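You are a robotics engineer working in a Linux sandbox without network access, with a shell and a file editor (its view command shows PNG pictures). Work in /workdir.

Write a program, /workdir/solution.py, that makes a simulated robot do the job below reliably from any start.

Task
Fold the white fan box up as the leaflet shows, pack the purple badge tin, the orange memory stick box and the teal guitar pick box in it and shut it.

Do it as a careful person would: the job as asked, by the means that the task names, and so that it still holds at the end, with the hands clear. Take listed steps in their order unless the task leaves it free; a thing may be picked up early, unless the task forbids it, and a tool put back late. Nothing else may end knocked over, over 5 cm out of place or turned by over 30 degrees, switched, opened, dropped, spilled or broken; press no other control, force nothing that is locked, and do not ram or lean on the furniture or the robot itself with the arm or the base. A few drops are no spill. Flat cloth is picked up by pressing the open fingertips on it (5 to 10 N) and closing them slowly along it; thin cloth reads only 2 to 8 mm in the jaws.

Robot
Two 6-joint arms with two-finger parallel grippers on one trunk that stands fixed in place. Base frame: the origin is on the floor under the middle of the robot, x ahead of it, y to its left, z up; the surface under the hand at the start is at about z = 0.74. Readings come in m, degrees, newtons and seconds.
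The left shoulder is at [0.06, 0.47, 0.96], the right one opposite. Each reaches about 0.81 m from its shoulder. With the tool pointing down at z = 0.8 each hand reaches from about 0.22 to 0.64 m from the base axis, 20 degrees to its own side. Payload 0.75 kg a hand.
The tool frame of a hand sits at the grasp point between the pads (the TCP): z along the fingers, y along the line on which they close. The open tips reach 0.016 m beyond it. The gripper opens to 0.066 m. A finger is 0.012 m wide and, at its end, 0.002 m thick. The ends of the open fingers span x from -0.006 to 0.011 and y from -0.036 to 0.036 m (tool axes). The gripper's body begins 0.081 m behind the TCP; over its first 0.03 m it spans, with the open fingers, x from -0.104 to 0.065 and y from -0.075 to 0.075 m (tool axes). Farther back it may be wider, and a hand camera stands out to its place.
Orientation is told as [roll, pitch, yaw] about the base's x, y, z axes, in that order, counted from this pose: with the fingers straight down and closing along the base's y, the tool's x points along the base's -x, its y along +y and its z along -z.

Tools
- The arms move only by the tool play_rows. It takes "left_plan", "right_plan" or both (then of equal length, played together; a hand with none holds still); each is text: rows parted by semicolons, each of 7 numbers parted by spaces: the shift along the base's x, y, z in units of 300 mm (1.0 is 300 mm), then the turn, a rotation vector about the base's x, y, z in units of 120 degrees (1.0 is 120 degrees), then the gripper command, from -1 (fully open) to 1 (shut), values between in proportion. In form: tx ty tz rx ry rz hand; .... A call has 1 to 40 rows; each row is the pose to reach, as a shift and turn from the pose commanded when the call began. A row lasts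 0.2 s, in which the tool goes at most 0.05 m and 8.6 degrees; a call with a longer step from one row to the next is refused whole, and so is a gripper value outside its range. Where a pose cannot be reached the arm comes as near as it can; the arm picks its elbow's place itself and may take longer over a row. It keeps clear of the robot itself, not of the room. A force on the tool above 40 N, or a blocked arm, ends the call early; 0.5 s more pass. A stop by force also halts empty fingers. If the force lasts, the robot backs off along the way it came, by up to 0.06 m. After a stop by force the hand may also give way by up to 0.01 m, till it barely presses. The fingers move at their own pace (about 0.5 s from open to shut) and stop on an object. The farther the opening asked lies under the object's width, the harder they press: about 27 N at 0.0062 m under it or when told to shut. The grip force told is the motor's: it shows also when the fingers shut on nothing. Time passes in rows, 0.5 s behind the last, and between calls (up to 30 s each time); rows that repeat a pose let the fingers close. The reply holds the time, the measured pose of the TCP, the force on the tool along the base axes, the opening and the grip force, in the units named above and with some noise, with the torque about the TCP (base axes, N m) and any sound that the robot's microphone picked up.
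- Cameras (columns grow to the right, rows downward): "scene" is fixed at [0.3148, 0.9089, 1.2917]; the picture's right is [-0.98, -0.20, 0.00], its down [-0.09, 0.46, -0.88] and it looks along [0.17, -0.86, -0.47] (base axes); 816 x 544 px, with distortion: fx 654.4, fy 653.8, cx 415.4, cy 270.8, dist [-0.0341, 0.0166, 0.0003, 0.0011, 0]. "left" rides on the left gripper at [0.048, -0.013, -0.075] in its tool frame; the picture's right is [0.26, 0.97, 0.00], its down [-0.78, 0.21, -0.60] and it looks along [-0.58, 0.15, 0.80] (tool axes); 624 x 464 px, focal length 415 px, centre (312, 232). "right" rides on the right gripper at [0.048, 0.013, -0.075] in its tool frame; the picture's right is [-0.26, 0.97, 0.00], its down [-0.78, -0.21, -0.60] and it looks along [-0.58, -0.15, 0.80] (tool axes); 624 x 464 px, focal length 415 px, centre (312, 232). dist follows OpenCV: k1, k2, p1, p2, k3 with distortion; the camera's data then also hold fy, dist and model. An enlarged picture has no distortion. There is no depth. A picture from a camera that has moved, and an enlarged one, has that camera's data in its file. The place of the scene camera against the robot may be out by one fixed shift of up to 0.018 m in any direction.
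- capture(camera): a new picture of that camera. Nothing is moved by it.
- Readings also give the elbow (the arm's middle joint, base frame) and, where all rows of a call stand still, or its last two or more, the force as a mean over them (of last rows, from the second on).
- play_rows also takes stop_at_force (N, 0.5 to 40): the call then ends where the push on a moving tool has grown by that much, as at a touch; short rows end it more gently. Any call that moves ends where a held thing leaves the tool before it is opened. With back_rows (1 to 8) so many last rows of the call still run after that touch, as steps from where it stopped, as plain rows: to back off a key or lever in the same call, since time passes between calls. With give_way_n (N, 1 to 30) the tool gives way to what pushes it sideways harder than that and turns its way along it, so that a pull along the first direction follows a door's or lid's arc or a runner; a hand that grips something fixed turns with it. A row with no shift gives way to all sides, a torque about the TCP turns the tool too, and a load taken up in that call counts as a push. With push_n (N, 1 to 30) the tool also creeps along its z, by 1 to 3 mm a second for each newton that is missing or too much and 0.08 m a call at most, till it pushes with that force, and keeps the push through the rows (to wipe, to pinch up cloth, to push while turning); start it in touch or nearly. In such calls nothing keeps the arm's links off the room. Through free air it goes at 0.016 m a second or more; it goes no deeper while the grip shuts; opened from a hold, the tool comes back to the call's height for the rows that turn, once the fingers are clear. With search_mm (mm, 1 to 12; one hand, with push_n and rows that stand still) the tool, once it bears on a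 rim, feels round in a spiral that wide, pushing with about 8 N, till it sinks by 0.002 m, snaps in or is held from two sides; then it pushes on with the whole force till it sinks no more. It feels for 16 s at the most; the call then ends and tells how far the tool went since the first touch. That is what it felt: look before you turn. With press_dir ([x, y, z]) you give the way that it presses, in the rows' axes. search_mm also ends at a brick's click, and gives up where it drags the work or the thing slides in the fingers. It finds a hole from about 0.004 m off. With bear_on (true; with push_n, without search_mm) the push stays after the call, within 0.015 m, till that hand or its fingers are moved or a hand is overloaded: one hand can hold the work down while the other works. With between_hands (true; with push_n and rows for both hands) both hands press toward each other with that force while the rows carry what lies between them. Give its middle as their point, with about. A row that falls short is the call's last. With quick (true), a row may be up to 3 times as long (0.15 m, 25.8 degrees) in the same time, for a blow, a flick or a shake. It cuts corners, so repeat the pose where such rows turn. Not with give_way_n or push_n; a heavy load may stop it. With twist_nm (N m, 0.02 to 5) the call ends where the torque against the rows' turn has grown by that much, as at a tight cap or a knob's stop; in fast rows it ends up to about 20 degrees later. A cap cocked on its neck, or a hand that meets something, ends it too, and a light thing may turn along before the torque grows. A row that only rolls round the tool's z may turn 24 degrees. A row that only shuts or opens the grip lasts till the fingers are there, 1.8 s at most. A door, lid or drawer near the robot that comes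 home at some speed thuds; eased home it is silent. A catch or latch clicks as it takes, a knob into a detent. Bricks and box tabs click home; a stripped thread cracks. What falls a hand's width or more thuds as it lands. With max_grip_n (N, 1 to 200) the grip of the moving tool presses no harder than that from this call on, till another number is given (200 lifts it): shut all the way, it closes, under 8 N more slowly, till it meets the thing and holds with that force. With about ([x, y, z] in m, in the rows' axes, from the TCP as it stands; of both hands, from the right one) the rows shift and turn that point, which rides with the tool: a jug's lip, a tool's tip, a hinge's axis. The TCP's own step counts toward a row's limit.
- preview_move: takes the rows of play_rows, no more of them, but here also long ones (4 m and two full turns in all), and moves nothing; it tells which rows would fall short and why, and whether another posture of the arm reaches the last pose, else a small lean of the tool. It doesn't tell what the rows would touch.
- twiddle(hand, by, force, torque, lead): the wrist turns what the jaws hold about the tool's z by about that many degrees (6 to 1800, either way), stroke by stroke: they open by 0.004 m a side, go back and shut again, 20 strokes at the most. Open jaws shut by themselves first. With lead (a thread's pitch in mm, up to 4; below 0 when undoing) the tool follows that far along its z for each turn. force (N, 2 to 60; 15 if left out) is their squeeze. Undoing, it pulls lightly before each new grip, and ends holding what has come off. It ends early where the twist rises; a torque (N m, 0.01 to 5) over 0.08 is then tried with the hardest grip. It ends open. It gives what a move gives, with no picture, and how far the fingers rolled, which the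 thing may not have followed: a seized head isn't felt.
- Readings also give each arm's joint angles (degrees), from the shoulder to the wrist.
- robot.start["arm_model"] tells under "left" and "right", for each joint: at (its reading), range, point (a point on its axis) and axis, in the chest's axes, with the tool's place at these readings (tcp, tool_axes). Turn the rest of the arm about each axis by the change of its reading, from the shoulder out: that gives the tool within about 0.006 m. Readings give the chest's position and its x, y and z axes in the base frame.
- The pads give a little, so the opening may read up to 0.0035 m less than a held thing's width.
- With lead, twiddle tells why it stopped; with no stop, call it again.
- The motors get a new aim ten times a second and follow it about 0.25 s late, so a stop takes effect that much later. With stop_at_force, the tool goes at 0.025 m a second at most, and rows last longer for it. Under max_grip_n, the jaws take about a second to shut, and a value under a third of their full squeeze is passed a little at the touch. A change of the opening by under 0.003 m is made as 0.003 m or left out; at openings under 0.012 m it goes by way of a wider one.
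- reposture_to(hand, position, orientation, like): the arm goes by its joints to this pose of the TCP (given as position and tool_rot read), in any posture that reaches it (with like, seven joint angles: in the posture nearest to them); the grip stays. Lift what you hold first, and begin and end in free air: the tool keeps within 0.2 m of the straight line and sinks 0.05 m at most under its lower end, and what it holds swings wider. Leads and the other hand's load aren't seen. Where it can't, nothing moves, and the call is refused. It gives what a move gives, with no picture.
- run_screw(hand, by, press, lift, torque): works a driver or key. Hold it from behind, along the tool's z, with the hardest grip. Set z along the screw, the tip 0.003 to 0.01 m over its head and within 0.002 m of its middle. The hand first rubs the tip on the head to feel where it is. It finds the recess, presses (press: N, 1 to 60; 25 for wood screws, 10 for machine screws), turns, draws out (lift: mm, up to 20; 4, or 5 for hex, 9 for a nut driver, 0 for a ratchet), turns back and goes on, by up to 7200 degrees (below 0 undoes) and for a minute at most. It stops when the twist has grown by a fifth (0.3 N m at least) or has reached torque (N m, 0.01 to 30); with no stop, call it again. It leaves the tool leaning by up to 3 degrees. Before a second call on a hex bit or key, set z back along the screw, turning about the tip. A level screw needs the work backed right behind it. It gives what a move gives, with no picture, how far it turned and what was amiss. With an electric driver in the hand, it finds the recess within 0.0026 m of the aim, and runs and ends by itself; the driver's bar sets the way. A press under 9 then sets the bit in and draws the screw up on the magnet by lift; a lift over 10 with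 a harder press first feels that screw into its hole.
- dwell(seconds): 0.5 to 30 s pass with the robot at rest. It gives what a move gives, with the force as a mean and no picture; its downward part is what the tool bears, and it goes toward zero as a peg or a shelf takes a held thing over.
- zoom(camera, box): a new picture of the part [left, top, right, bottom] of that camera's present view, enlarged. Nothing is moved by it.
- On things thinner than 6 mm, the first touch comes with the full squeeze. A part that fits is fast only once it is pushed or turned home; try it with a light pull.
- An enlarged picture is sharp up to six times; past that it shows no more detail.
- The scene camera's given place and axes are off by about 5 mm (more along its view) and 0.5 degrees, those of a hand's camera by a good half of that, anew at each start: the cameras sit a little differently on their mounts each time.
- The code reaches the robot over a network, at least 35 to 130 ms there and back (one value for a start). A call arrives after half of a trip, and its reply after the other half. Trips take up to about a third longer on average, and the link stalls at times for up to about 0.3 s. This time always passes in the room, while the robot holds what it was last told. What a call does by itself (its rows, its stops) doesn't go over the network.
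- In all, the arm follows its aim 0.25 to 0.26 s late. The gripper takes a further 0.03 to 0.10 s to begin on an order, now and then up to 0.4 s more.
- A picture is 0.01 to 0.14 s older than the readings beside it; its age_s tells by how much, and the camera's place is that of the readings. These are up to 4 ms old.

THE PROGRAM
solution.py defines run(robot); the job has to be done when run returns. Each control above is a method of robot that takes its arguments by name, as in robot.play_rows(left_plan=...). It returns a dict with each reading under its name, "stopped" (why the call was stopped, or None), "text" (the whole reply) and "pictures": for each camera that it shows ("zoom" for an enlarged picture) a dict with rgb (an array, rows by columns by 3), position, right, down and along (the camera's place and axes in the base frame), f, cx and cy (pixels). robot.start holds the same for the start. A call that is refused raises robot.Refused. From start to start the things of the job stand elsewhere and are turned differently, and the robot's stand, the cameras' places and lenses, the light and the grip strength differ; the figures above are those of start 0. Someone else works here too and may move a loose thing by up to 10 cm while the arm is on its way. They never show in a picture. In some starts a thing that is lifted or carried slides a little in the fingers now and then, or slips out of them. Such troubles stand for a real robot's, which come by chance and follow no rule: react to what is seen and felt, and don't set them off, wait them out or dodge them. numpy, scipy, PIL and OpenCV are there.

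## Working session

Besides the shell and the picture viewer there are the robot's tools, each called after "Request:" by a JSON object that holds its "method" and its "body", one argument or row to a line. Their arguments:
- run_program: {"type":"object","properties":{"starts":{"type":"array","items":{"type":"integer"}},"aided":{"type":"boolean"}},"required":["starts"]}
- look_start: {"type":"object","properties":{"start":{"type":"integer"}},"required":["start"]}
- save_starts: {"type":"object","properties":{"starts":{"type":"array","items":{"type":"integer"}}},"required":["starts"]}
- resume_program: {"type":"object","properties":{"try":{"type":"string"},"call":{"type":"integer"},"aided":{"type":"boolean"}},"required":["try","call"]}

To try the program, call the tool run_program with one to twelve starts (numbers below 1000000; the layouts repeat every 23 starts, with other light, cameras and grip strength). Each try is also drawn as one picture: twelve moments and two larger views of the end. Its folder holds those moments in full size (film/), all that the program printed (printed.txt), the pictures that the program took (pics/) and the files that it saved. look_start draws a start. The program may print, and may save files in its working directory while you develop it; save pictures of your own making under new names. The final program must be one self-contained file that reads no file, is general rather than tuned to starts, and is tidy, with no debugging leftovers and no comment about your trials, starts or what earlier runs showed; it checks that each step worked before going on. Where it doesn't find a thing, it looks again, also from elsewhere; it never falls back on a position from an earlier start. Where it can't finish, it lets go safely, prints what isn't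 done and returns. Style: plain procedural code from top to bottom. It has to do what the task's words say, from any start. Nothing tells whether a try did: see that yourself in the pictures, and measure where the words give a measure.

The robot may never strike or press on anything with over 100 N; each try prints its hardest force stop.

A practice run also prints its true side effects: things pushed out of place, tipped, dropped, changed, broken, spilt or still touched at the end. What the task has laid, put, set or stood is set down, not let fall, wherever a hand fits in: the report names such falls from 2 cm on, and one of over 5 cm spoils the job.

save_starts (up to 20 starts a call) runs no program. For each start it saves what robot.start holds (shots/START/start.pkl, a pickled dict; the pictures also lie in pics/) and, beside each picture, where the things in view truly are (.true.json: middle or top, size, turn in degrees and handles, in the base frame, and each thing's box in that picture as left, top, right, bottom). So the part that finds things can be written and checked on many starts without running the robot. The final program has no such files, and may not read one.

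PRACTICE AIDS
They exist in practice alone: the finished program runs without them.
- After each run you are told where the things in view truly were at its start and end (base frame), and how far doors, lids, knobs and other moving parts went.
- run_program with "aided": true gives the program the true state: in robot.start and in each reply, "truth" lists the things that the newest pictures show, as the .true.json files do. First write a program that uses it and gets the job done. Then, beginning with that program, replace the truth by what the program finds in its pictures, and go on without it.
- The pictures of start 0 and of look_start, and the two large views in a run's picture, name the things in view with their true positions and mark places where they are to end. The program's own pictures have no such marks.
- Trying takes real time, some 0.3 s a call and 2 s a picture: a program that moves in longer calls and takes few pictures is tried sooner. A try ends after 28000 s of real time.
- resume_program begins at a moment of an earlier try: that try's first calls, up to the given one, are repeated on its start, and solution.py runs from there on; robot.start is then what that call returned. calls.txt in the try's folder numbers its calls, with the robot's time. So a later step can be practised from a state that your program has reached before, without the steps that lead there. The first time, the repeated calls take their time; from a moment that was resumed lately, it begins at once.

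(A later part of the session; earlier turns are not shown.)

```bash
cd /workdir; cat src/d_fold.py
```

```text
# ---------------------------------------------------------------- folding

# For each flap that is pinched up: the panel whose edge the outer finger takes, and where (u, v in mm)
EDGES = {'sideL': ('sideL', -131.7, 0), 'sideR': ('sideR', 131.7, 0),
         'wingL': ('wingL', -119.2, 0), 'wingR': ('wingR', 119.2, 0),
         'inner': ('inner', 0, -164.3), 'front': ('top', 0, -121), 'tuck': ('tuck', 0, 278.7)}
HELD_BY_FRONT = ('sideL', 'sideR', 'front_earL', 'front_earR')
WALL_ROLLED, WALL_SPRUNG = dict(front=90, top=87, inner=93), dict(front=50, top=32, inner=57)
LID_SHUT, LID_SPRUNG = dict(back=87, lid=92, tuck=88), dict(back=47, lid=42, tuck=65)
ROLL_LINE = -.035  # where along the box the left hand rolls the front wall
LID_LINE = -.025  # where along the box both hands work on the lid


def crease_frame(name, along=0.0):
    """On the underside of the parent panel at a crease: x towards the flap, y along the crease, z to the inside."""
    parent, point, axis, _, _ = PANELS[name]
    y = -np.r_[axis, 0.0]
    flat = pose(np.r_[point, 0] / 1000 + np.abs(y) * along, np.column_stack([np.cross(y, UP), y, UP]))
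    return BOX['pose'] @ panel_poses({**BOX['angles'], 'top': 0})[parent] @ flat


def across(x, z, lean, gap, side, finger=-1):
    """Tool pose in a crease frame, closing across the crease and leaning inwards, with the tip of the inner (-1)
    or outer (1) finger at x, z."""
    closing = np.array([cos(lean), 0, sin(lean)])
    R = axes([sin(lean), 0, -cos(lean)], side * closing)
    return pose(np.array([x, 0, z]) - finger * closing * gap / 2 - R @ [.0025, 0, TIP], R)


def path(h, frame, steps):
    """A plan through (pose in the frame, opening) steps."""
    plan = []
    for T, gap in steps:
        plan += line(h, [frame @ T], gap, .012, 7.5, plan[-1][0] if plan else None)
    return plan


def follow(h, frame, steps, **options):
    return play({h: path(h, frame, steps)}, **options)


def flap_gap(angle, length, anchor, lean):
    """Opening at which the outer finger touches a flap at this angle while the inner tip stands on its anchor."""
    turn = angle - lean
    to_hinge = np.array([anchor, -THICK / 2])
    if turn > 90:
        return (THICK / 2 + to_hinge @ [sin(angle), -cos(angle)]) / sin(turn)
    edge = to_hinge + length * np.array([cos(angle), sin(angle)]) + THICK / 2 * np.array([sin(angle), -cos(angle)])
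    return edge @ [cos(lean), sin(lean)] - .09 * max(edge @ [-sin(lean), cos(lean)], 0)


def pinch_plan(start, goal, length, anchor, most):
    """A list of (flap angle, lean, opening) for a pinch whose inner tip stands this far from the crease."""
    first = -2.5 if start < 8 else 0
    angles = np.linspace(start, goal, int((goal - start) / 4) + 2)
    leans = np.linspace(first, most, 200)
    steps, lean = [], first
    for a in angles:
        # The edge keeps its place on the pad while it is lifted by friction; later it slides on the leaning finger.
        up_pad = length * sin(a - leans) - anchor * sin(leans)
        held = length * sin(start - first) - anchor * sin(first)
        lean = max(lean, leans[np.abs(up_pad - held).argmin()] if a < 90 else 0, most * np.clip((a - 70) / 45, -1, 1))
        if lean >= most and a - lean < 47 and steps and steps[-1][1] >= most:
            break
        gap = flap_gap(a, length, anchor, lean)
        if a - lean > 90 and (anchor * cos(lean) < length * cos(180 - a + lean) + .002
                              or anchor * sin(lean) / sin(a - lean) < .016):
            break
        steps.append((a, lean, gap))
    return [s for i, s in enumerate(steps) if s[0] < 30 or (len(steps) - i) % 2]


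def flap(name):
    """How steep and how long a flap is, from its crease to the edge that the outer finger takes."""
    panel, u, v = EDGES[name]
    T = inv(crease_frame(name)) @ BOX['pose'] @ panel_poses(BOX['angles'])[panel]
    edge = apply(T, [u / 1000, v / 1000, THICK / 2])
    return np.degrees(np.arctan2(edge[2] - THICK / 2, edge[0])), np.hypot(edge[2] - THICK / 2, edge[0])


def pinch_entry(name):
    """For a flap as it stands: its angle and length, the inner tip's distance from the crease, how much farther out
    the hand has to come down, and from which height."""
    start, length = flap(name)
    anchor = min(OPEN - .006 - length * cos(start), length - .003)
    if name != 'front':
        return start, length, anchor, .003, .02 + length * sin(start)
    x, z = roof_point(*(BOX['angles'][k] for k in ('front', 'top', 'inner')), .0433)
    return start, length, anchor, max(x + .009 - OPEN + anchor, .005), z + .02


def pinch(h, name, goal, along=0.0, most=38):
    """One fingertip holds the card down beside the crease, the other lifts the flap and bends it towards this angle."""
    start, length, anchor, wide, height = pinch_entry(name)
    steps = pinch_plan(start, goal, length, anchor, most)
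    first, (_, lean, last) = steps[0][1], steps[-1]
    frame = crease_frame(name, along)
    stages = (height, first, OPEN), (0, first, OPEN), (0, lean, last)
    i, q = choose(h, [[frame @ across(wide - anchor, z, a, g, side) for z, a, g in stages] for side in (1, -1)])
    side = (1, -1)[i]
    travel(h, q, OPEN)
    refresh(h)
    start, length, anchor, wide, height = pinch_entry(name)
    steps = pinch_plan(start, goal, length, anchor, most)
    first, low = steps[0][1], .011 + max(wide - anchor, 0) * np.tan(np.radians(min(start, 45)))
    way = (wide - anchor, height - .01), (wide - anchor, low), (-anchor, .01)
    follow(h, crease_frame(name, along), [(across(x, z, first, OPEN, side), OPEN) for x, z in way])
    refresh(h)
    frame = crease_frame(name, along)
    tip = lambda: (0, -side * opening(h) / 2, TIP)  # DEV
    push = -(15 if start < 15 else 12 if start < 50 else 10) * UP - 3 * frame[:3, 0]
    follow(h, frame, [(across(-anchor, z, first - .5, OPEN, side), OPEN) for z in (.008, .004, THICK, THICK)],
           push=-8 * UP)
    deep = .011 if start < 50 else .006
    follow(h, frame, [(across(-anchor, THICK, first, steps[0][2], side), steps[0][2] - deep)] * 5,
           max_grip_n=10 if start < 50 else 30, push=push)
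    felt = opening(h), STATE['reply'][h + '_grip_force']  # DEV
    if start < 50 and abs(opening(h) - steps[0][2]) < .007:
        anchor += opening(h) + .001 - steps[0][2]
        steps = pinch_plan(start, goal, length, anchor, most)
    squeeze = deep, .007 if start < 8 else .0045
    way = [(across(-anchor, THICK, lean, gap, side), gap - np.interp(lean, (10, 35), squeeze))
           for _, lean, gap in steps]
    done = follow(h, frame, way[1:] + way[-1:], push=push)
    say('%s %.0f>%.0f rm%.0f an%.0f (%.0f/%.0f)' % (SHORT[name], start, steps[-1][0], STATE['room'], anchor * 1000, felt[0] * 1000, felt[1]), h, tip())  # DEV
    # Ease the flap back to about where it will stay, so that it does not snap off the finger.
    here = inv(frame) @ tool(h)
    lean, x = np.degrees(np.arcsin(here[0, 2])), apply(here, [0, -side * opening(h) / 2, TIP])[0]
    _, eased, gap = next(s for s in steps if s[0] > .6 * (steps[-1][0] - 12) - 8 or s is steps[-1])
    eased, gap = min(eased, lean), max(gap + .002, opening(h))
    way = [(lean + (eased - lean) * t, opening(h) + (gap - opening(h)) * t) for t in np.r_[0, 0, np.linspace(0, 1, 8)]]
    follow(h, frame, [(across(x, THICK, a, g, side), g) for a, g in way], push=-4 * UP * done, despite='stopped')
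    if name == 'front':
        way = (0, THICK, eased), (0, .014, 0), (.012, .02, 0), (.012, .085, 0)
        follow(h, frame, [(across(x + dx, z, a, OPEN, side), OPEN) for dx, z, a in way])
    else:
        move(h, [aim(h) @ pose([0, 0, -back]) for back in (0, 0, .012, .06)], min(opening(h) + .008, OPEN))


def tilt_for(h, point):
    """How far the fingers have to point away from the shoulder to reach a place on the table."""
    return np.interp(np.hypot(*(point - shoulder(h))[:2]), (.53, .62, .7), (0, 18, 40))


def reaching(h, point, tilt=None, spin=0):
    """Tool pose with the fingertips at a point, tilted so that they point away from the shoulder."""
    tilt = tilt_for(h, point) if tilt is None else tilt
    R = rot(UP, heading(point - shoulder(h))) @ rot([0, 1, 0], -tilt) @ rot(UP, spin) @ DOWN
    return pose(point - R @ [.0025, 0, TIP], R)


def drag(h, spot):
    """Draw the flat blank along under the fingertips until the middle of its floor is at this spot."""
    way = [reaching(h, p + THICK * UP) for p in np.linspace(BOX['pose'][:3, 3], spot, 4)]
    _, q = choose(h, [[lifted(way[0], .05)] + way])
    travel(h, q, 0)
    move(h, [lifted(way[0], .012), lifted(way[0], .003)], step=.015)
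    move(h, way[:1] * 3 + way + way[-1:], step=.015, push=-7 * UP + 3 * unit(spot - BOX['pose'][:3, 3]))
    let_go(h)
    BOX['pose'] = pose(spot, BOX['pose'][:3, :3])


def nudged(turn):
    """Where the flat blank gets to when it is turned by a push on a wing."""
    return BOX['pose'] @ turn_about([0, -.105, 0], UP, turn)


def nudge(h, turn, height):
    """Turn the flat blank by pushing a wing's edge with the pad of one finger, this far clear of the table.
    False if the fingertip caught on the table."""
    s = np.sign(turn)

    def at(angle, side):
        edge = nudged(angle) @ pose([s * .1192, .19, height], rot(UP, 90 - 90 * s))
        tilt = tilt_for(h, edge[:3, 3]) * edge[:3, 1] @ unit(edge[:3, 3] - shoulder(h))
        return edge @ pose([0, 0, .004 * abs(sin(tilt))], rot([1, 0, 0], tilt)) @ across(0, 0, -8, OPEN, side, 1)
    angles = np.linspace(-3 * s, turn, 8)
    i, q = choose(h, [[lifted(at(angles[0], side), .06)] + [at(a, side) for a in angles] for side in (1, -1)])
    travel(h, q, OPEN)
    refresh(h)
    way = [at(a, (1, -1)[i]) for a in angles]
    move(h, [lifted(way[0], .012), lifted(way[0], .004)] + way[:1] * 2, step=.012)
    free = move(h, way + way[-1:], step=.008, stop_at_force=24)
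    say('nudge', h)  # DEV
    move(h, [aim(h) @ pose([0, (1, -1)[i] * .004, -.008]), lifted(aim(h), .06)])
    BOX['pose'] = nudged(turn * free)
    return free


def carry(h, goal):
    """Take the box by a side wall and slide it to this pose."""
    start = BOX['pose']
    grips = [pose([s * .0865, 0, .023 + TIP], rot(UP, spin) @ DOWN) for s in (-1, 1) for spin in (90, -90)]
    way = [between(start, goal, t) for t in np.linspace(0, 1, 5)]
    i, q = choose(h, [[lifted(start @ G, .05)] + [T @ G for T in way] for G in grips])
    travel(h, q, .04)
    refresh(h)
    start, G = BOX['pose'], grips[i]
    out = pose([np.sign(G[0, 3]) * .006, 0, 0])
    move(h, [start @ out @ G], .032, step=.015)
    move(h, [start @ G] * 4, 0, max_grip_n=25)
    say('wall', h)  # DEV
    move(h, [between(start, goal, t) @ G for t in np.linspace(0, 1, 5)[1:]], step=.015, turn=5)
    move(h, [goal @ out @ G] * 2, .028)
    move(h, [lifted(aim(h), .06)])
    BOX['pose'] = goal
    say('carried rm%.0f' % STATE['room'], h)  # DEV


def hold_lid():
    """Press the lid's end on the table with the right hand's fingertips, and keep pressing."""
    point = apply(BOX['pose'], [0, .255, THICK])
    for spin in (90, -90):
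        T = reaching('right', point, max(tilt_for('right', point) + 1, 20), spin)
        _, q = choose('right', [[lifted(T, .04), T]])
        if off_bar('right', ik('right', T, q)) > .05:
            break
    travel('right', q, .03)
    move('right', [lifted(T, .008), T], step=.01)
    move('right', [T] * 4, push=-10 * UP)
    say('hold rm%.0f' % STATE['room'], 'right')  # DEV


def let_go(h):
    if lowest(h, ARM[h]['q']) < .06:
        move(h, [aim(h)] * 2 + [lifted(aim(h), .05)])


def fold_ear(h, name, goal):
    """Take an ear between the fingers and turn it about its crease."""
    parent, point, _, outline, _ = PANELS[name]
    right, back = np.sign(outline[0][0]), np.sign(point[1])

    def at(angle, side, up=0.0):
        ear = BOX['pose'] @ panel_poses({**BOX['angles'], parent: 86, name: angle})[name]
        R = axes([-right, 0, 0], [0, 0, side])
        tips = np.array([right * (.114 + up), point[1] / 1000 + back * .036, THICK / 2])
        return ear @ pose(tips - R @ [.0025, 0, TIP], R)
    start = BOX['angles'][name]
    angles = np.linspace(start, goal, int((goal - start) / 10) + 2)
    i, q = choose(h, [[at(start, side, .04)] + [at(a, side) for a in angles] for side in (1, -1)])
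    side = (1, -1)[i]
    travel(h, q, .03, .06)
    refresh(h)
    move(h, [at(start, side)], step=.012)
    move(h, [at(start, side)] * 3, 0, max_grip_n=200)
    move(h, [at(a, side) for a in angles] + [at(goal, side)], turn=8)
    rest = .6 * (goal - 12)
    move(h, [at(a, side) for a in np.linspace(goal, rest, 6)], turn=8)
    move(h, [at(rest, side)] * 2 + [at(rest, side, .04)], .016)


def roof_point(front, top, inner, down):
    """In the front crease's frame: a point on the outside of the inner wall, this far from its crease."""
    def way(a):
        return np.array([cos(a), sin(a)])
    return (np.array([0, THICK / 2]) + .045 * way(front) + .007 * way(front + top) + down * way(front + top + inner)
            + THICK / 2 * way(front + top + inner - 90))


def roll_plan():
    """Two lists of (inner tip's x, z, lean, opening) in the front crease's frame. The inner fingertip pushes the wall
    up by the inner wall's root; then, with the outer finger backing the wall, it folds the inner wall over and slides
    down inside."""
    rest = np.array([BOX['angles'][k] for k in ('front', 'top', 'inner')])
    upright = np.array([89, rest[1] + 7, rest[2] + 7])
    tips = [roof_point(*(rest + (upright - rest) * [t, t ** .3, t ** .3]), .007) for t in np.linspace(0, 1, 8)]
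    raising = [(x, z, -40, .023) for x, z in [tips[0] + [.01, .01]] + tips]
    rolling = [(x, z, lean, (THICK / 2 + .001 - x) / cos(lean)) for x, z, lean in (
        (-.0135, .048, -39), (-.0145, .045, -37), (-.0155, .041, -32), (-.017, .036, -24),
        (-.0185, .03, -14), (-.02, .024, -4), (-.021, .018, 5))]
    return raising, rolling


def roll_front():
    """Roll the front wall over with the left hand, which ends with the double wall clamped between its fingers.
    False if it does not."""
    h, raising, rolling = 'left', *roll_plan()
    x, z, lean, gap = raising[0]
    frame = crease_frame('front', ROLL_LINE)
    stages = [(x + .015, z + .04, lean, gap)] + (raising + rolling)[::2]
    _, q = choose(h, [[frame @ across(*s, 1) for s in stages]])
    travel(h, q, gap)
    refresh(h)
    frame = crease_frame('front', ROLL_LINE)
    tip = lambda: (0, -opening(h) / 2, TIP)  # DEV
    raising, rolling = ([(across(*s, 1), s[3]) for s in steps] for steps in roll_plan())
    follow(h, frame, raising[:1], max_grip_n=200)
    for steps, inwards, down in ((raising[1:], 2, 2), (rolling[:3], 1, 6), (rolling[3:], 1, 2)):
        done = follow(h, frame, steps, push=-inwards * frame[:3, 0] - down * UP)
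        say('roll rm%.0f' % STATE['room'], h, tip())  # DEV
        if not done:
            move(h, [aim(h) @ pose([0, 0, -.08])], .026, step=.015)
            return False
    closing = np.r_[np.linspace(.022, .006, 8), 0, 0]
    follow(h, frame, [(across(.002, .02, 2, max(gap, .01), 1, 1), gap) for gap in closing])
    say('shut', h, tip())  # DEV
    BOX['angles'].update(dict.fromkeys(HELD_BY_FRONT, 89), front=90, top=60, inner=120)
    return .005 < opening(h) < .013


def haul(goals):
    """Slide the box, which the left hand holds, through these poses."""
    BOX['pose'] = BOX['pose'] @ pose([0, apply(inv(BOX['pose']) @ tool('left'), TIP * UP)[1] + .066, 0])
    held = inv(BOX['pose']) @ aim('left')
    way = [BOX['pose']] + goals
    move('left', [between(A, B, t) @ held for A, B in zip(way, way[1:]) for t in np.linspace(0, 1, 5)[1:]],
         step=.015, turn=5)
    BOX['pose'] = pose((tool('left')[:3, 3] - aim('left')[:3, 3]) * [1, 1, 0]) @ goals[-1]
    say('hauled', 'left')  # DEV


def unclamp():
    move('left', [aim('left')] * 3, .03)
    move('left', [aim('left')] * 2 + [lifted(aim('left'), .08)], .06)


def seat_tabs():
    """The right hand presses on top of the double wall while the left eases and tightens its clamp, till the tabs
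    click into their slots, and then a little harder, to level the top. False if they do not click."""
    def at(z, spin):
        point = apply(BOX['pose'], [.06, -.064, z])
        return reaching('right', point, tilt_for('right', point) + 3, spin)
    i, q = choose('right', [[at(.11, spin), at(.045, spin)] for spin in (90, -90)])
    spin = (90, -90)[i]
    travel('right', q, OPEN)
    with suppress(Moved):
        refresh('right', .3)
    move('right', [at(z, spin) for z in (.1, .1, .1, .062, .056, .053)], 0, step=.012)
    move('right', [at(.051, spin)] * 4, push=-6 * UP)
    move('right', [at(.0485, spin)] * 4, push=-17 * UP)
    say('top rm%.0f gap %.0f' % (STATE['room'], 1000 * body_gap(joints('left'), joints('right'))), 'right')  # DEV
    height, seated = tool('right')[2, 3], STATE['clicked']
    for _ in range(6):
        if seated:
            break
        for gap in (.013, 0):
            grip('left', gap)
            seated |= STATE['clicked'] or height - tool('right')[2, 3] > .002
            print('%.1f' % (1000 * (height - tool('right')[2, 3])), end=' ')  # DEV
    for push in (20, 22, 24) if seated else ():
        if not move('right', [at(.0485, spin)] * 4, push=-push * UP):
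            break
        for gap in (.013, 0):
            grip('left', gap)
    say('seated %s' % seated, 'right')  # DEV
    let_go('right')
    return seated


def bend_strip(h, anchor=.003):
    """Crease the narrow strip on top of the front wall: one fingertip stands in its crease, the other turns it up."""
    reach, height = roof_point(0, BOX['angles']['top'], BOX['angles']['inner'], .0433) - [.045, 0]
    wide = min(reach + anchor + .012, OPEN)
    frame = crease_frame('top')
    stages = (height + .015, 0, wide), (0, 0, wide), (0, 45, .003)
    i, q = choose(h, [[frame @ across(-anchor, z, lean, gap, side) for z, lean, gap in stages] for side in (1, -1)])
    side = (1, -1)[i]
    tip = lambda: (0, -side * opening(h) / 2, TIP)  # DEV
    travel(h, q, wide)
    refresh(h)
    follow(h, crease_frame('top'), [(across(-anchor - .002, .01, 0, wide, side), wide)])
    refresh(h)
    frame = crease_frame('top')
    push = -13 * UP - 5 * frame[:3, 0]
    follow(h, frame, [(across(-anchor, z, 0, wide, side), wide) for z in (.008, .004, THICK, THICK)], push=-8 * UP)
    closing = np.r_[np.linspace(wide, .012, 12), .012]
    follow(h, frame, [(across(-anchor, THICK, 0, gap, side), gap - .003) for gap in closing], push=push, max_grip_n=18)
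    for leans in ((0, 5, 10), (15, 20, 25, 30), (35, 40, 45, 45)):
        way = [(across(-anchor, THICK, lean, np.interp(lean, (0, 45), (.011, .005)), side), 0) for lean in leans]
        follow(h, frame, way, push=push, max_grip_n=18 if leans[0] < 10 else 200)
    say('strip rm%.0f' % STATE['room'], h, tip())  # DEV
    easing = (45, .008), (45, .008), (38, .014), (30, .02), (20, .026), (10, .032), (5, .036)
    follow(h, frame, [(across(-anchor - .001, THICK, lean, gap, side), gap) for lean, gap in easing],
           push=-4 * UP, despite='stopped')
    move(h, [aim(h)] * 2 + [aim(h) @ pose([0, 0, -.07])])


def from_front(x, z, gap=0):
    """In the back crease's frame: the right hand's pose with its upper fingertip at x, z, and its opening."""
    return across(x, z, 38, gap, -1, 1), gap


def steady():
    """Hold the box with the right hand: one fingertip on top of the front wall, the other before it.
    Returns how the box as the right hand sees it is shifted from where the left hand sees it."""
    way = [from_front(-.1335, z, .008) for z in (.1, .058, .053, .047)]
    _, q = choose('right', [[crease_frame('back', LID_LINE) @ T for T, _ in way]])
    travel('right', q, OPEN)
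    known = BOX['pose']
    refresh('right', .3)
    shift, BOX['pose'] = BOX['pose'] @ inv(known), known
    for _ in range(4):
        frame = shift @ crease_frame('back', LID_LINE)
        grip('right', .008, max_grip_n=200)
        follow('right', frame, way)
        follow('right', frame, way[-1:] * 4, push=-8 * UP + 2 * frame[:3, 0])
        height = apply(inv(frame) @ tool('right'), [0, -opening('right') / 2, TIP])[2]
        say('steady rm%.0f z%.1f sh%s' % (STATE['room'], height * 1000, (1000 * (inv(known) @ shift @ known)[:2, 3]).round()), 'right')  # DEV
        if .0425 < height < .051:
            return shift
        follow('right', frame, [from_front(-.1335, z, .016) for z in (.05, .053, .06, .1)])
        shift = pose(frame[:3, 0] * (.005 if height < .046 else -.005)) @ shift
    raise Moved


def lift_lid():
    """Take the lid up by its tuck, so that it stays raised and a finger gets behind it."""
    h, creases = 'left', ('back', 'lid', 'tuck')
    start = np.array([BOX['angles'][name] for name in creases])
    raised, rest = np.array([62, 26, start[2] - 13]), np.array([26, 12, start[2] - 6])

    def at(angles, side, up=0.0):
        tuck = BOX['pose'] @ panel_poses({**BOX['angles'], **dict(zip(creases, angles))})['tuck']
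        return tuck @ pose([.04, .262 + up, THICK / 2], axes([0, -1, 0], [0, 0, side])) @ pose([-.0025, 0, -TIP])
    way = np.linspace(start, raised, 8)
    i, q = choose(h, [[at(start, side, .04)] + [at(a, side) for a in way] for side in (1, -1)])
    side = (1, -1)[i]
    travel(h, q, .03, .07)
    refresh(h)
    move(h, [at(start, side)], step=.012)
    move(h, [at(start, side)] * 3, 0, max_grip_n=200)
    move(h, [at(a, side) for a in way] + [at(raised, side)], step=.02)
    say('lifted rm%.0f gap %.0f' % (STATE['room'], 1000 * body_gap(joints('left'), joints('right'))), h)  # DEV
    move(h, [at(a, side) for a in np.linspace(raised, rest, 5)], step=.02)
    move(h, [at(rest, side)] * 2 + [at(rest, side, .04)], .024)
    BOX['angles'].update(back=24, lid=8)


def on_lid(back, lid, down, tuck=None):
    """In the back crease's frame: a point on the outside of the lid, or of the tuck, this far from their crease."""
    def way(a):
        return np.array([cos(a), sin(a)])
    corner = np.array([0, THICK / 2]) + .0452 * way(back) + .1281 * way(back + lid)
    slope = back + lid + (tuck or 0)
    return corner + (down if tuck else -down) * way(slope) + THICK / 2 * way(slope - 90)


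def from_behind(lid, side, clear=0.0):
    """The left hand's pose and opening with one fingertip on the lid and the other behind the upright back wall."""
    x, z = on_lid(90, lid, np.interp(lid, (63, 87), (.074, .071)))
    return across(x, z, -np.degrees(np.arccos((THICK / 2 + clear - x) / .062)), .062, side), .062


def raising_plan(side):
    """The upper fingertip gets under the lid's end, pushes it upright, slides down and presses the back wall home."""
    tips = []
    for back, lid in np.linspace((BOX['angles']['back'], BOX['angles']['lid']), (66, 24), 5):
        steep = max(back + lid, 60)
        tips.append(on_lid(back, lid, 0) - .02 * np.array([cos(steep), sin(steep)]))
    tips = [tips[0] + [.04, .007], tips[0] + [.008, -.006]] + tips
    tips += [on_lid(68, 24, .05), on_lid(70, 25, .074), on_lid(80, 35, .074)]
    return [(across(*tip, -55, .062, side), .062) for tip in tips] + [from_behind(lid, side, .005) for lid in (44, 50)]


def too_high(h):
    return tool(h)[2, 3] - aim(h)[2, 3]


def insist(h, push, most):
    """Press harder, until the hand is as low as it is meant to be. Returns the push that this takes."""
    for _ in range(4):
        if too_high(h) < .0012 or -push[2] > most:
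            break
        push = push - 600 * min(too_high(h), .005) * UP
        move(h, [aim(h)] * 3, push=push)
    return push


def shut_lid(shift):
    """The left hand folds the lid over and backs the rear wall; the right hand leaves the front wall, turns the tuck in
    and guides it down behind that wall."""
    frame = crease_frame('back', LID_LINE)
    back, front_frame = frame[:3, 0], shift @ frame
    i, q = choose('left', [[frame @ T for T, _ in raising_plan(side) + [from_behind(90, side)]] for side in (1, -1)])
    side = (1, -1)[i]
    tip = lambda: (0, -side * opening('left') / 2, TIP)  # DEV
    travel('left', ik('left', lifted(fk('left', q), .06), q), .062, .16)
    follow('left', frame, raising_plan(side), max_grip_n=200)
    say('lid rm%.0f side %d' % (STATE['room'], side), 'left', tip())  # DEV
    follow('right', front_frame, [from_front(*p) for p in (
        (-.1335, .05, .016), (-.1335, .053, .016), (-.136, .062, .016), (-.14, .064, .016), (-.163, .062, .016),
        (-.163, .06, .016), (-.163, .055, 0), (-.162, .04, 0), (-.16, .037, 0), (-.145, .036, 0))])
    say('off', 'right')  # DEV
    push = -2 * UP - back
    follow('left', frame, [from_behind(lid, side, clear) for lid, clear in ((55, .004), (60, .002), (63, 0), (63, 0))],
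           push=push)
    push = insist('left', push, 12)
    say('lid %.1f' % push[2], 'left', tip())  # DEV
    bent = BOX['angles']['tuck']
    x, z = on_lid(90, 63, .023, bent)
    follow('right', front_frame, [from_front(*p) for p in ((-.162, .045), (x - .03, z), (x - .01, z + .01))])
    say('at tuck', 'right')  # DEV
    follow('right', front_frame, [from_front(*on_lid(90, 63, .023, a)) for a in np.linspace(bent, 108, 7)],
           push=2 * back)
    say('turned', 'right')  # DEV

    def guide(lids, squeeze):
        tips = [on_lid(90, lid, np.interp(lid, (75, 79), (.023, .016)), np.interp(lid, (70, 79), (108, 102)))
                for lid in lids]
        play({'left': path('left', frame, [from_behind(lid, side) for lid in lids]),
              'right': path('right', front_frame, [from_front(*p) for p in tips])},
             push={'left': push - squeeze * (back + UP / 2), 'right': (3 + squeeze) * back})

    # If the lid does not come down, the tuck stands on the front wall: ease the lid and squeeze the tuck farther in.
    for squeeze in (3, 6, 9):
        guide([63] * 4, squeeze)
        guide(np.r_[63, np.linspace(63, 79, 8)], squeeze)
        say('sq', 'left', tip())  # DEV
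        guide([79] * 3, 0)
        harder = insist('left', push, 7)  # DEV+
        say('in', 'right'); say('%.1f' % harder[2], 'left', tip())  # DEV
        if too_high('left') < .003:
            break
        guide(np.linspace(77, 61, 7), squeeze)
    else:
        follow('right', front_frame, [from_front(x, .08) for x in (-.14, -.165)] + [from_front(-.165, .12)])
        BOX['angles'].update(LID_SPRUNG)
        follow('left', frame, raising_plan(side)[::-1])
        return
    follow('right', front_frame, [from_front(*p) for p in ((-.13, .057), (-.147, .063), (-.16, .1))])
    say('out', 'left', tip())  # DEV
    follow('left', frame, [from_behind(lid, side, .003) for lid in (82, 85, 87, 87)], push=-2 * UP, stop_at_force=18)
    say('down', 'left', tip())  # DEV
    T, gap = from_behind(87, side)
    follow('left', frame, [(pose([x, 0, z]) @ T, gap) for x, z in ((.003, .004), (.01, .015), (.01, .08))])
    BOX['angles'].update(LID_SHUT)
    BOX['pose'] = BOX['pose'] @ pose([0, -.008, 0])  # the push on its back wall slides the box forwards


def press_lid():
    """Press the lid level with one fingertip. The other lands on the front wall as a stop, aslant so that it cannot
    slip in beside the tuck. False if the fingers meet nothing there."""
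    def at(z, spin):
        return BOX['pose'] @ pose([0, -.047, z], rot(UP, spin) @ DOWN) @ pose([-.0025, 0, -TIP])
    spins = (55, -55, 125, -125)
    i, q = choose('left', [[at(.1, spin), at(.047, spin)] for spin in spins])
    travel('left', q, OPEN)
    move('left', [at(z, spins[i]) for z in (.07, .05, .048, .048)], step=.006, push=-5 * UP, stop_at_force=22)
    say('pressed %d rm%.0f' % (spins[i], STATE['room']), 'left')  # DEV
    height, borne = apply(inv(BOX['pose']) @ tool('left'), TIP * UP)[2], force('left')[2]
    let_go('left')
    return bool(height < .054 and (height > .0435 or borne > 10))
```

View /tmp/sheet.png

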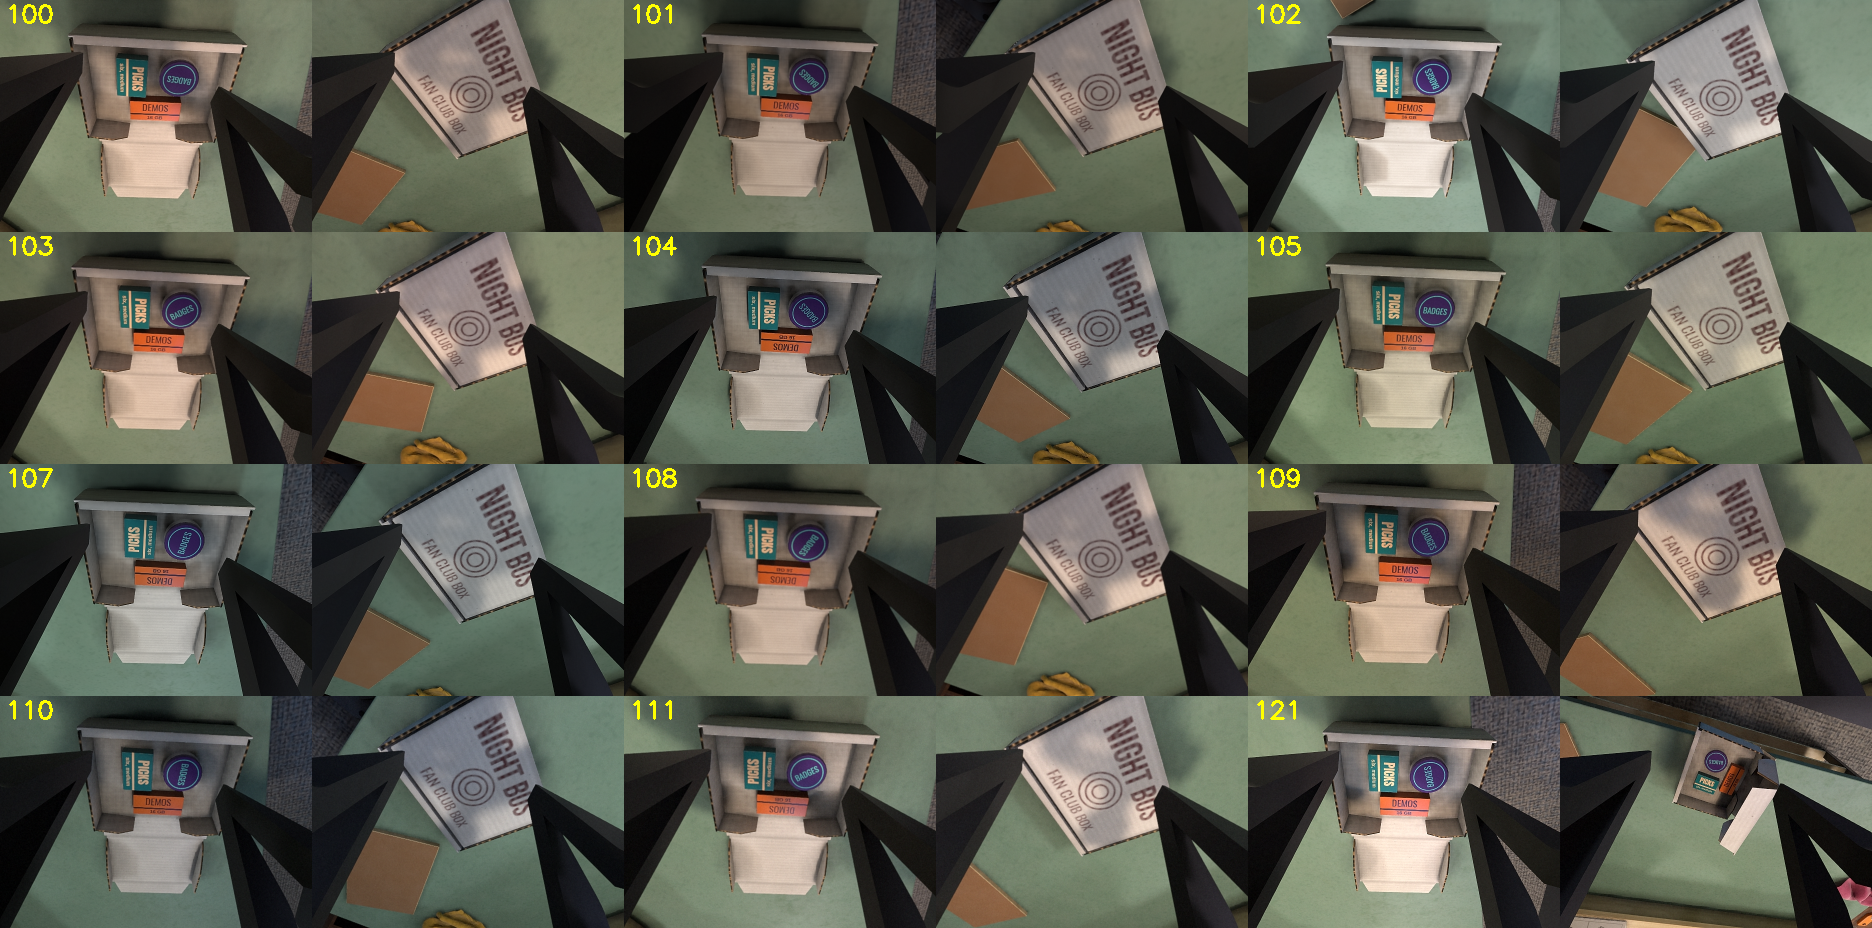

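```bash
cd /workdir; ls runs/133_start121 runs/133_start121/film; ls runs/133_start121/pics | tail -60; tail -150 runs/133_start121/calls.txt | cut -c1-200
```

```text
runs/133_start121:
calls.txt
film
film.png
pics
printed.txt
solution.py

runs/133_start121/film:
00_0s.png
01_51s.png
02_105s.png
03_165s.png
04_231s.png
05_318s.png
06_498s.png
07_703s.png
08_915s.png
09_1072s.png
10_1253s.png
11_1464s.png
709_left.json
709_left.png
716_left.json
716_left.png
717_zoom.json
717_zoom.png
719_left.json
719_left.png
721_left.json
721_left.png
728_left.json
728_left.png
729_zoom.json
729_zoom.png
731_left.json
731_left.png
733_left.json
733_left.png
741_left.json
741_left.png
742_zoom.json
742_zoom.png
745_right.json
745_right.png
750_left.json
750_left.png
757_left.json
757_left.png
758_zoom.json
758_zoom.png
789_left.json
789_left.png
790_zoom.json
790_zoom.png
794_right.json
794_right.png
812_left.json
812_left.png
813_zoom.json
813_zoom.png
815_left.json
815_left.png
816_zoom.json
816_zoom.png
819_left.json
819_left.png
820_zoom.json
820_zoom.png
822_left.json
822_left.png
823_zoom.json
823_zoom.png
825_left.json
825_left.png
826_zoom.json
826_zoom.png
828_left.json
828_left.png
829_zoom.json
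829_zoom.png
629 1095.3 s capture
630 1095.4 s zoom
631 1100.9 s play_rows
632 1100.9 s capture
633 1102.7 s play_rows
634 1102.8 s capture
635 1104.3 s play_rows
636 1106.0 s play_rows
637 1109.0 s play_rows
638 1111.6 s play_rows
639 1113.2 s play_rows
640 1115.2 s play_rows
641 1115.3 s capture
642 1115.4 s zoom
643 1121.5 s play_rows
644 1121.6 s capture
645 1123.2 s play_rows
646 1124.6 s play_rows
647 1129.2 s play_rows
648 1130.7 s play_rows
649 1131.7 s play_rows
650 1133.8 s play_rows
651 1133.8 s capture
652 1134.0 s zoom
653 1141.0 s play_rows
654 1141.0 s capture
655 1142.3 s play_rows
656 1142.4 s capture
657 1144.0 s play_rows
658 1145.6 s play_rows
659 1148.6 s play_rows
660 1151.2 s play_rows
661 1152.8 s play_rows
662 1154.5 s play_rows
663 1154.6 s capture
664 1154.7 s zoom
665 1161.3 s play_rows
666 1161.4 s capture
667 1163.0 s play_rows
668 1163.0 s capture
669 1164.6 s play_rows
670 1166.7 s play_rows
671 1169.3 s play_rows
672 1172.0 s play_rows
673 1173.5 s play_rows
674 1175.2 s play_rows
675 1175.3 s capture
676 1175.4 s zoom
677 1179.1 s play_rows
678 1179.2 s capture
679 1181.0 s play_rows
680 1181.0 s capture
681 1182.6 s play_rows
682 1184.2 s play_rows
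683 1186.4 s play_rows
684 1189.0 s play_rows
685 1190.6 s play_rows
686 1192.3 s play_rows
687 1192.4 s capture
688 1192.5 s zoom
689 1195.7 s play_rows
690 1201.4 s play_rows
691 1201.5 s capture
692 1202.8 s play_rows
693 1204.8 s play_rows
694 1206.2 s play_rows
695 1209.5 s play_rows
696 1209.6 s capture
697 1211.1 s play_rows
698 1212.3 s play_rows
699 1216.2 s play_rows
700 1218.8 s play_rows
701 1220.2 s play_rows
702 1222.2 s play_rows
703 1222.3 s capture
704 1222.4 s zoom
705 1234.2 s play_rows
706 1242.1 s play_rows
707 1245.3 s play_rows
708 1246.7 s play_rows
709 1249.1 s play_rows
710 1251.4 s play_rows
711 1252.8 s play_rows
712 1255.2 s play_rows
713 1256.5 s play_rows
714 1257.7 s play_rows
715 1258.9 s play_rows
716 1261.0 s play_rows
717 1262.4 s play_rows
718 1264.8 s play_rows
719 1266.0 s play_rows
720 1267.2 s play_rows
721 1268.4 s play_rows
722 1269.6 s play_rows
723 1271.6 s play_rows
724 1273.0 s play_rows
725 1275.5 s play_rows
726 1276.7 s play_rows
727 1277.9 s play_rows
728 1279.1 s play_rows
729 1281.1 s play_rows
730 1283.6 s play_rows
731 1288.3 s play_rows
732 1294.1 s play_rows
733 1298.7 s play_rows
734 1298.7 s capture
735 1298.8 s zoom
736 1322.1 s play_rows
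737 1328.3 s play_rows
738 1328.4 s capture
739 1329.8 s play_rows
740 1331.8 s play_rows
741 1333.2 s play_rows
742 1336.7 s play_rows
743 1342.2 s play_rows
744 1345.4 s play_rows
745 1346.8 s play_rows
746 1349.4 s play_rows
747 1351.6 s play_rows
748 1353.0 s play_rows
749 1355.5 s play_rows
750 1356.7 s play_rows
751 1358.7 s play_rows
752 1360.5 s play_rows
753 1363.2 s play_rows
754 1369.0 s play_rows
755 1371.1 s play_rows
756 1371.1 s capture
757 1371.3 s zoom
758 1380.0 s play_rows
759 1380.0 s capture
760 1380.2 s zoom
761 1396.8 s play_rows
762 1396.9 s capture
763 1397.0 s zoom
764 1413.4 s play_rows
765 1413.4 s capture
766 1413.6 s zoom
767 1428.1 s play_rows
768 1428.2 s capture
769 1428.3 s zoom
770 1443.5 s play_rows
771 1443.5 s capture
772 1443.7 s zoom
773 1456.4 s play_rows
774 1457.5 s play_rows
775 1458.7 s play_rows
776 1459.6 s play_rows
777 1462.3 s play_rows
778 1463.7 s play_rows
```

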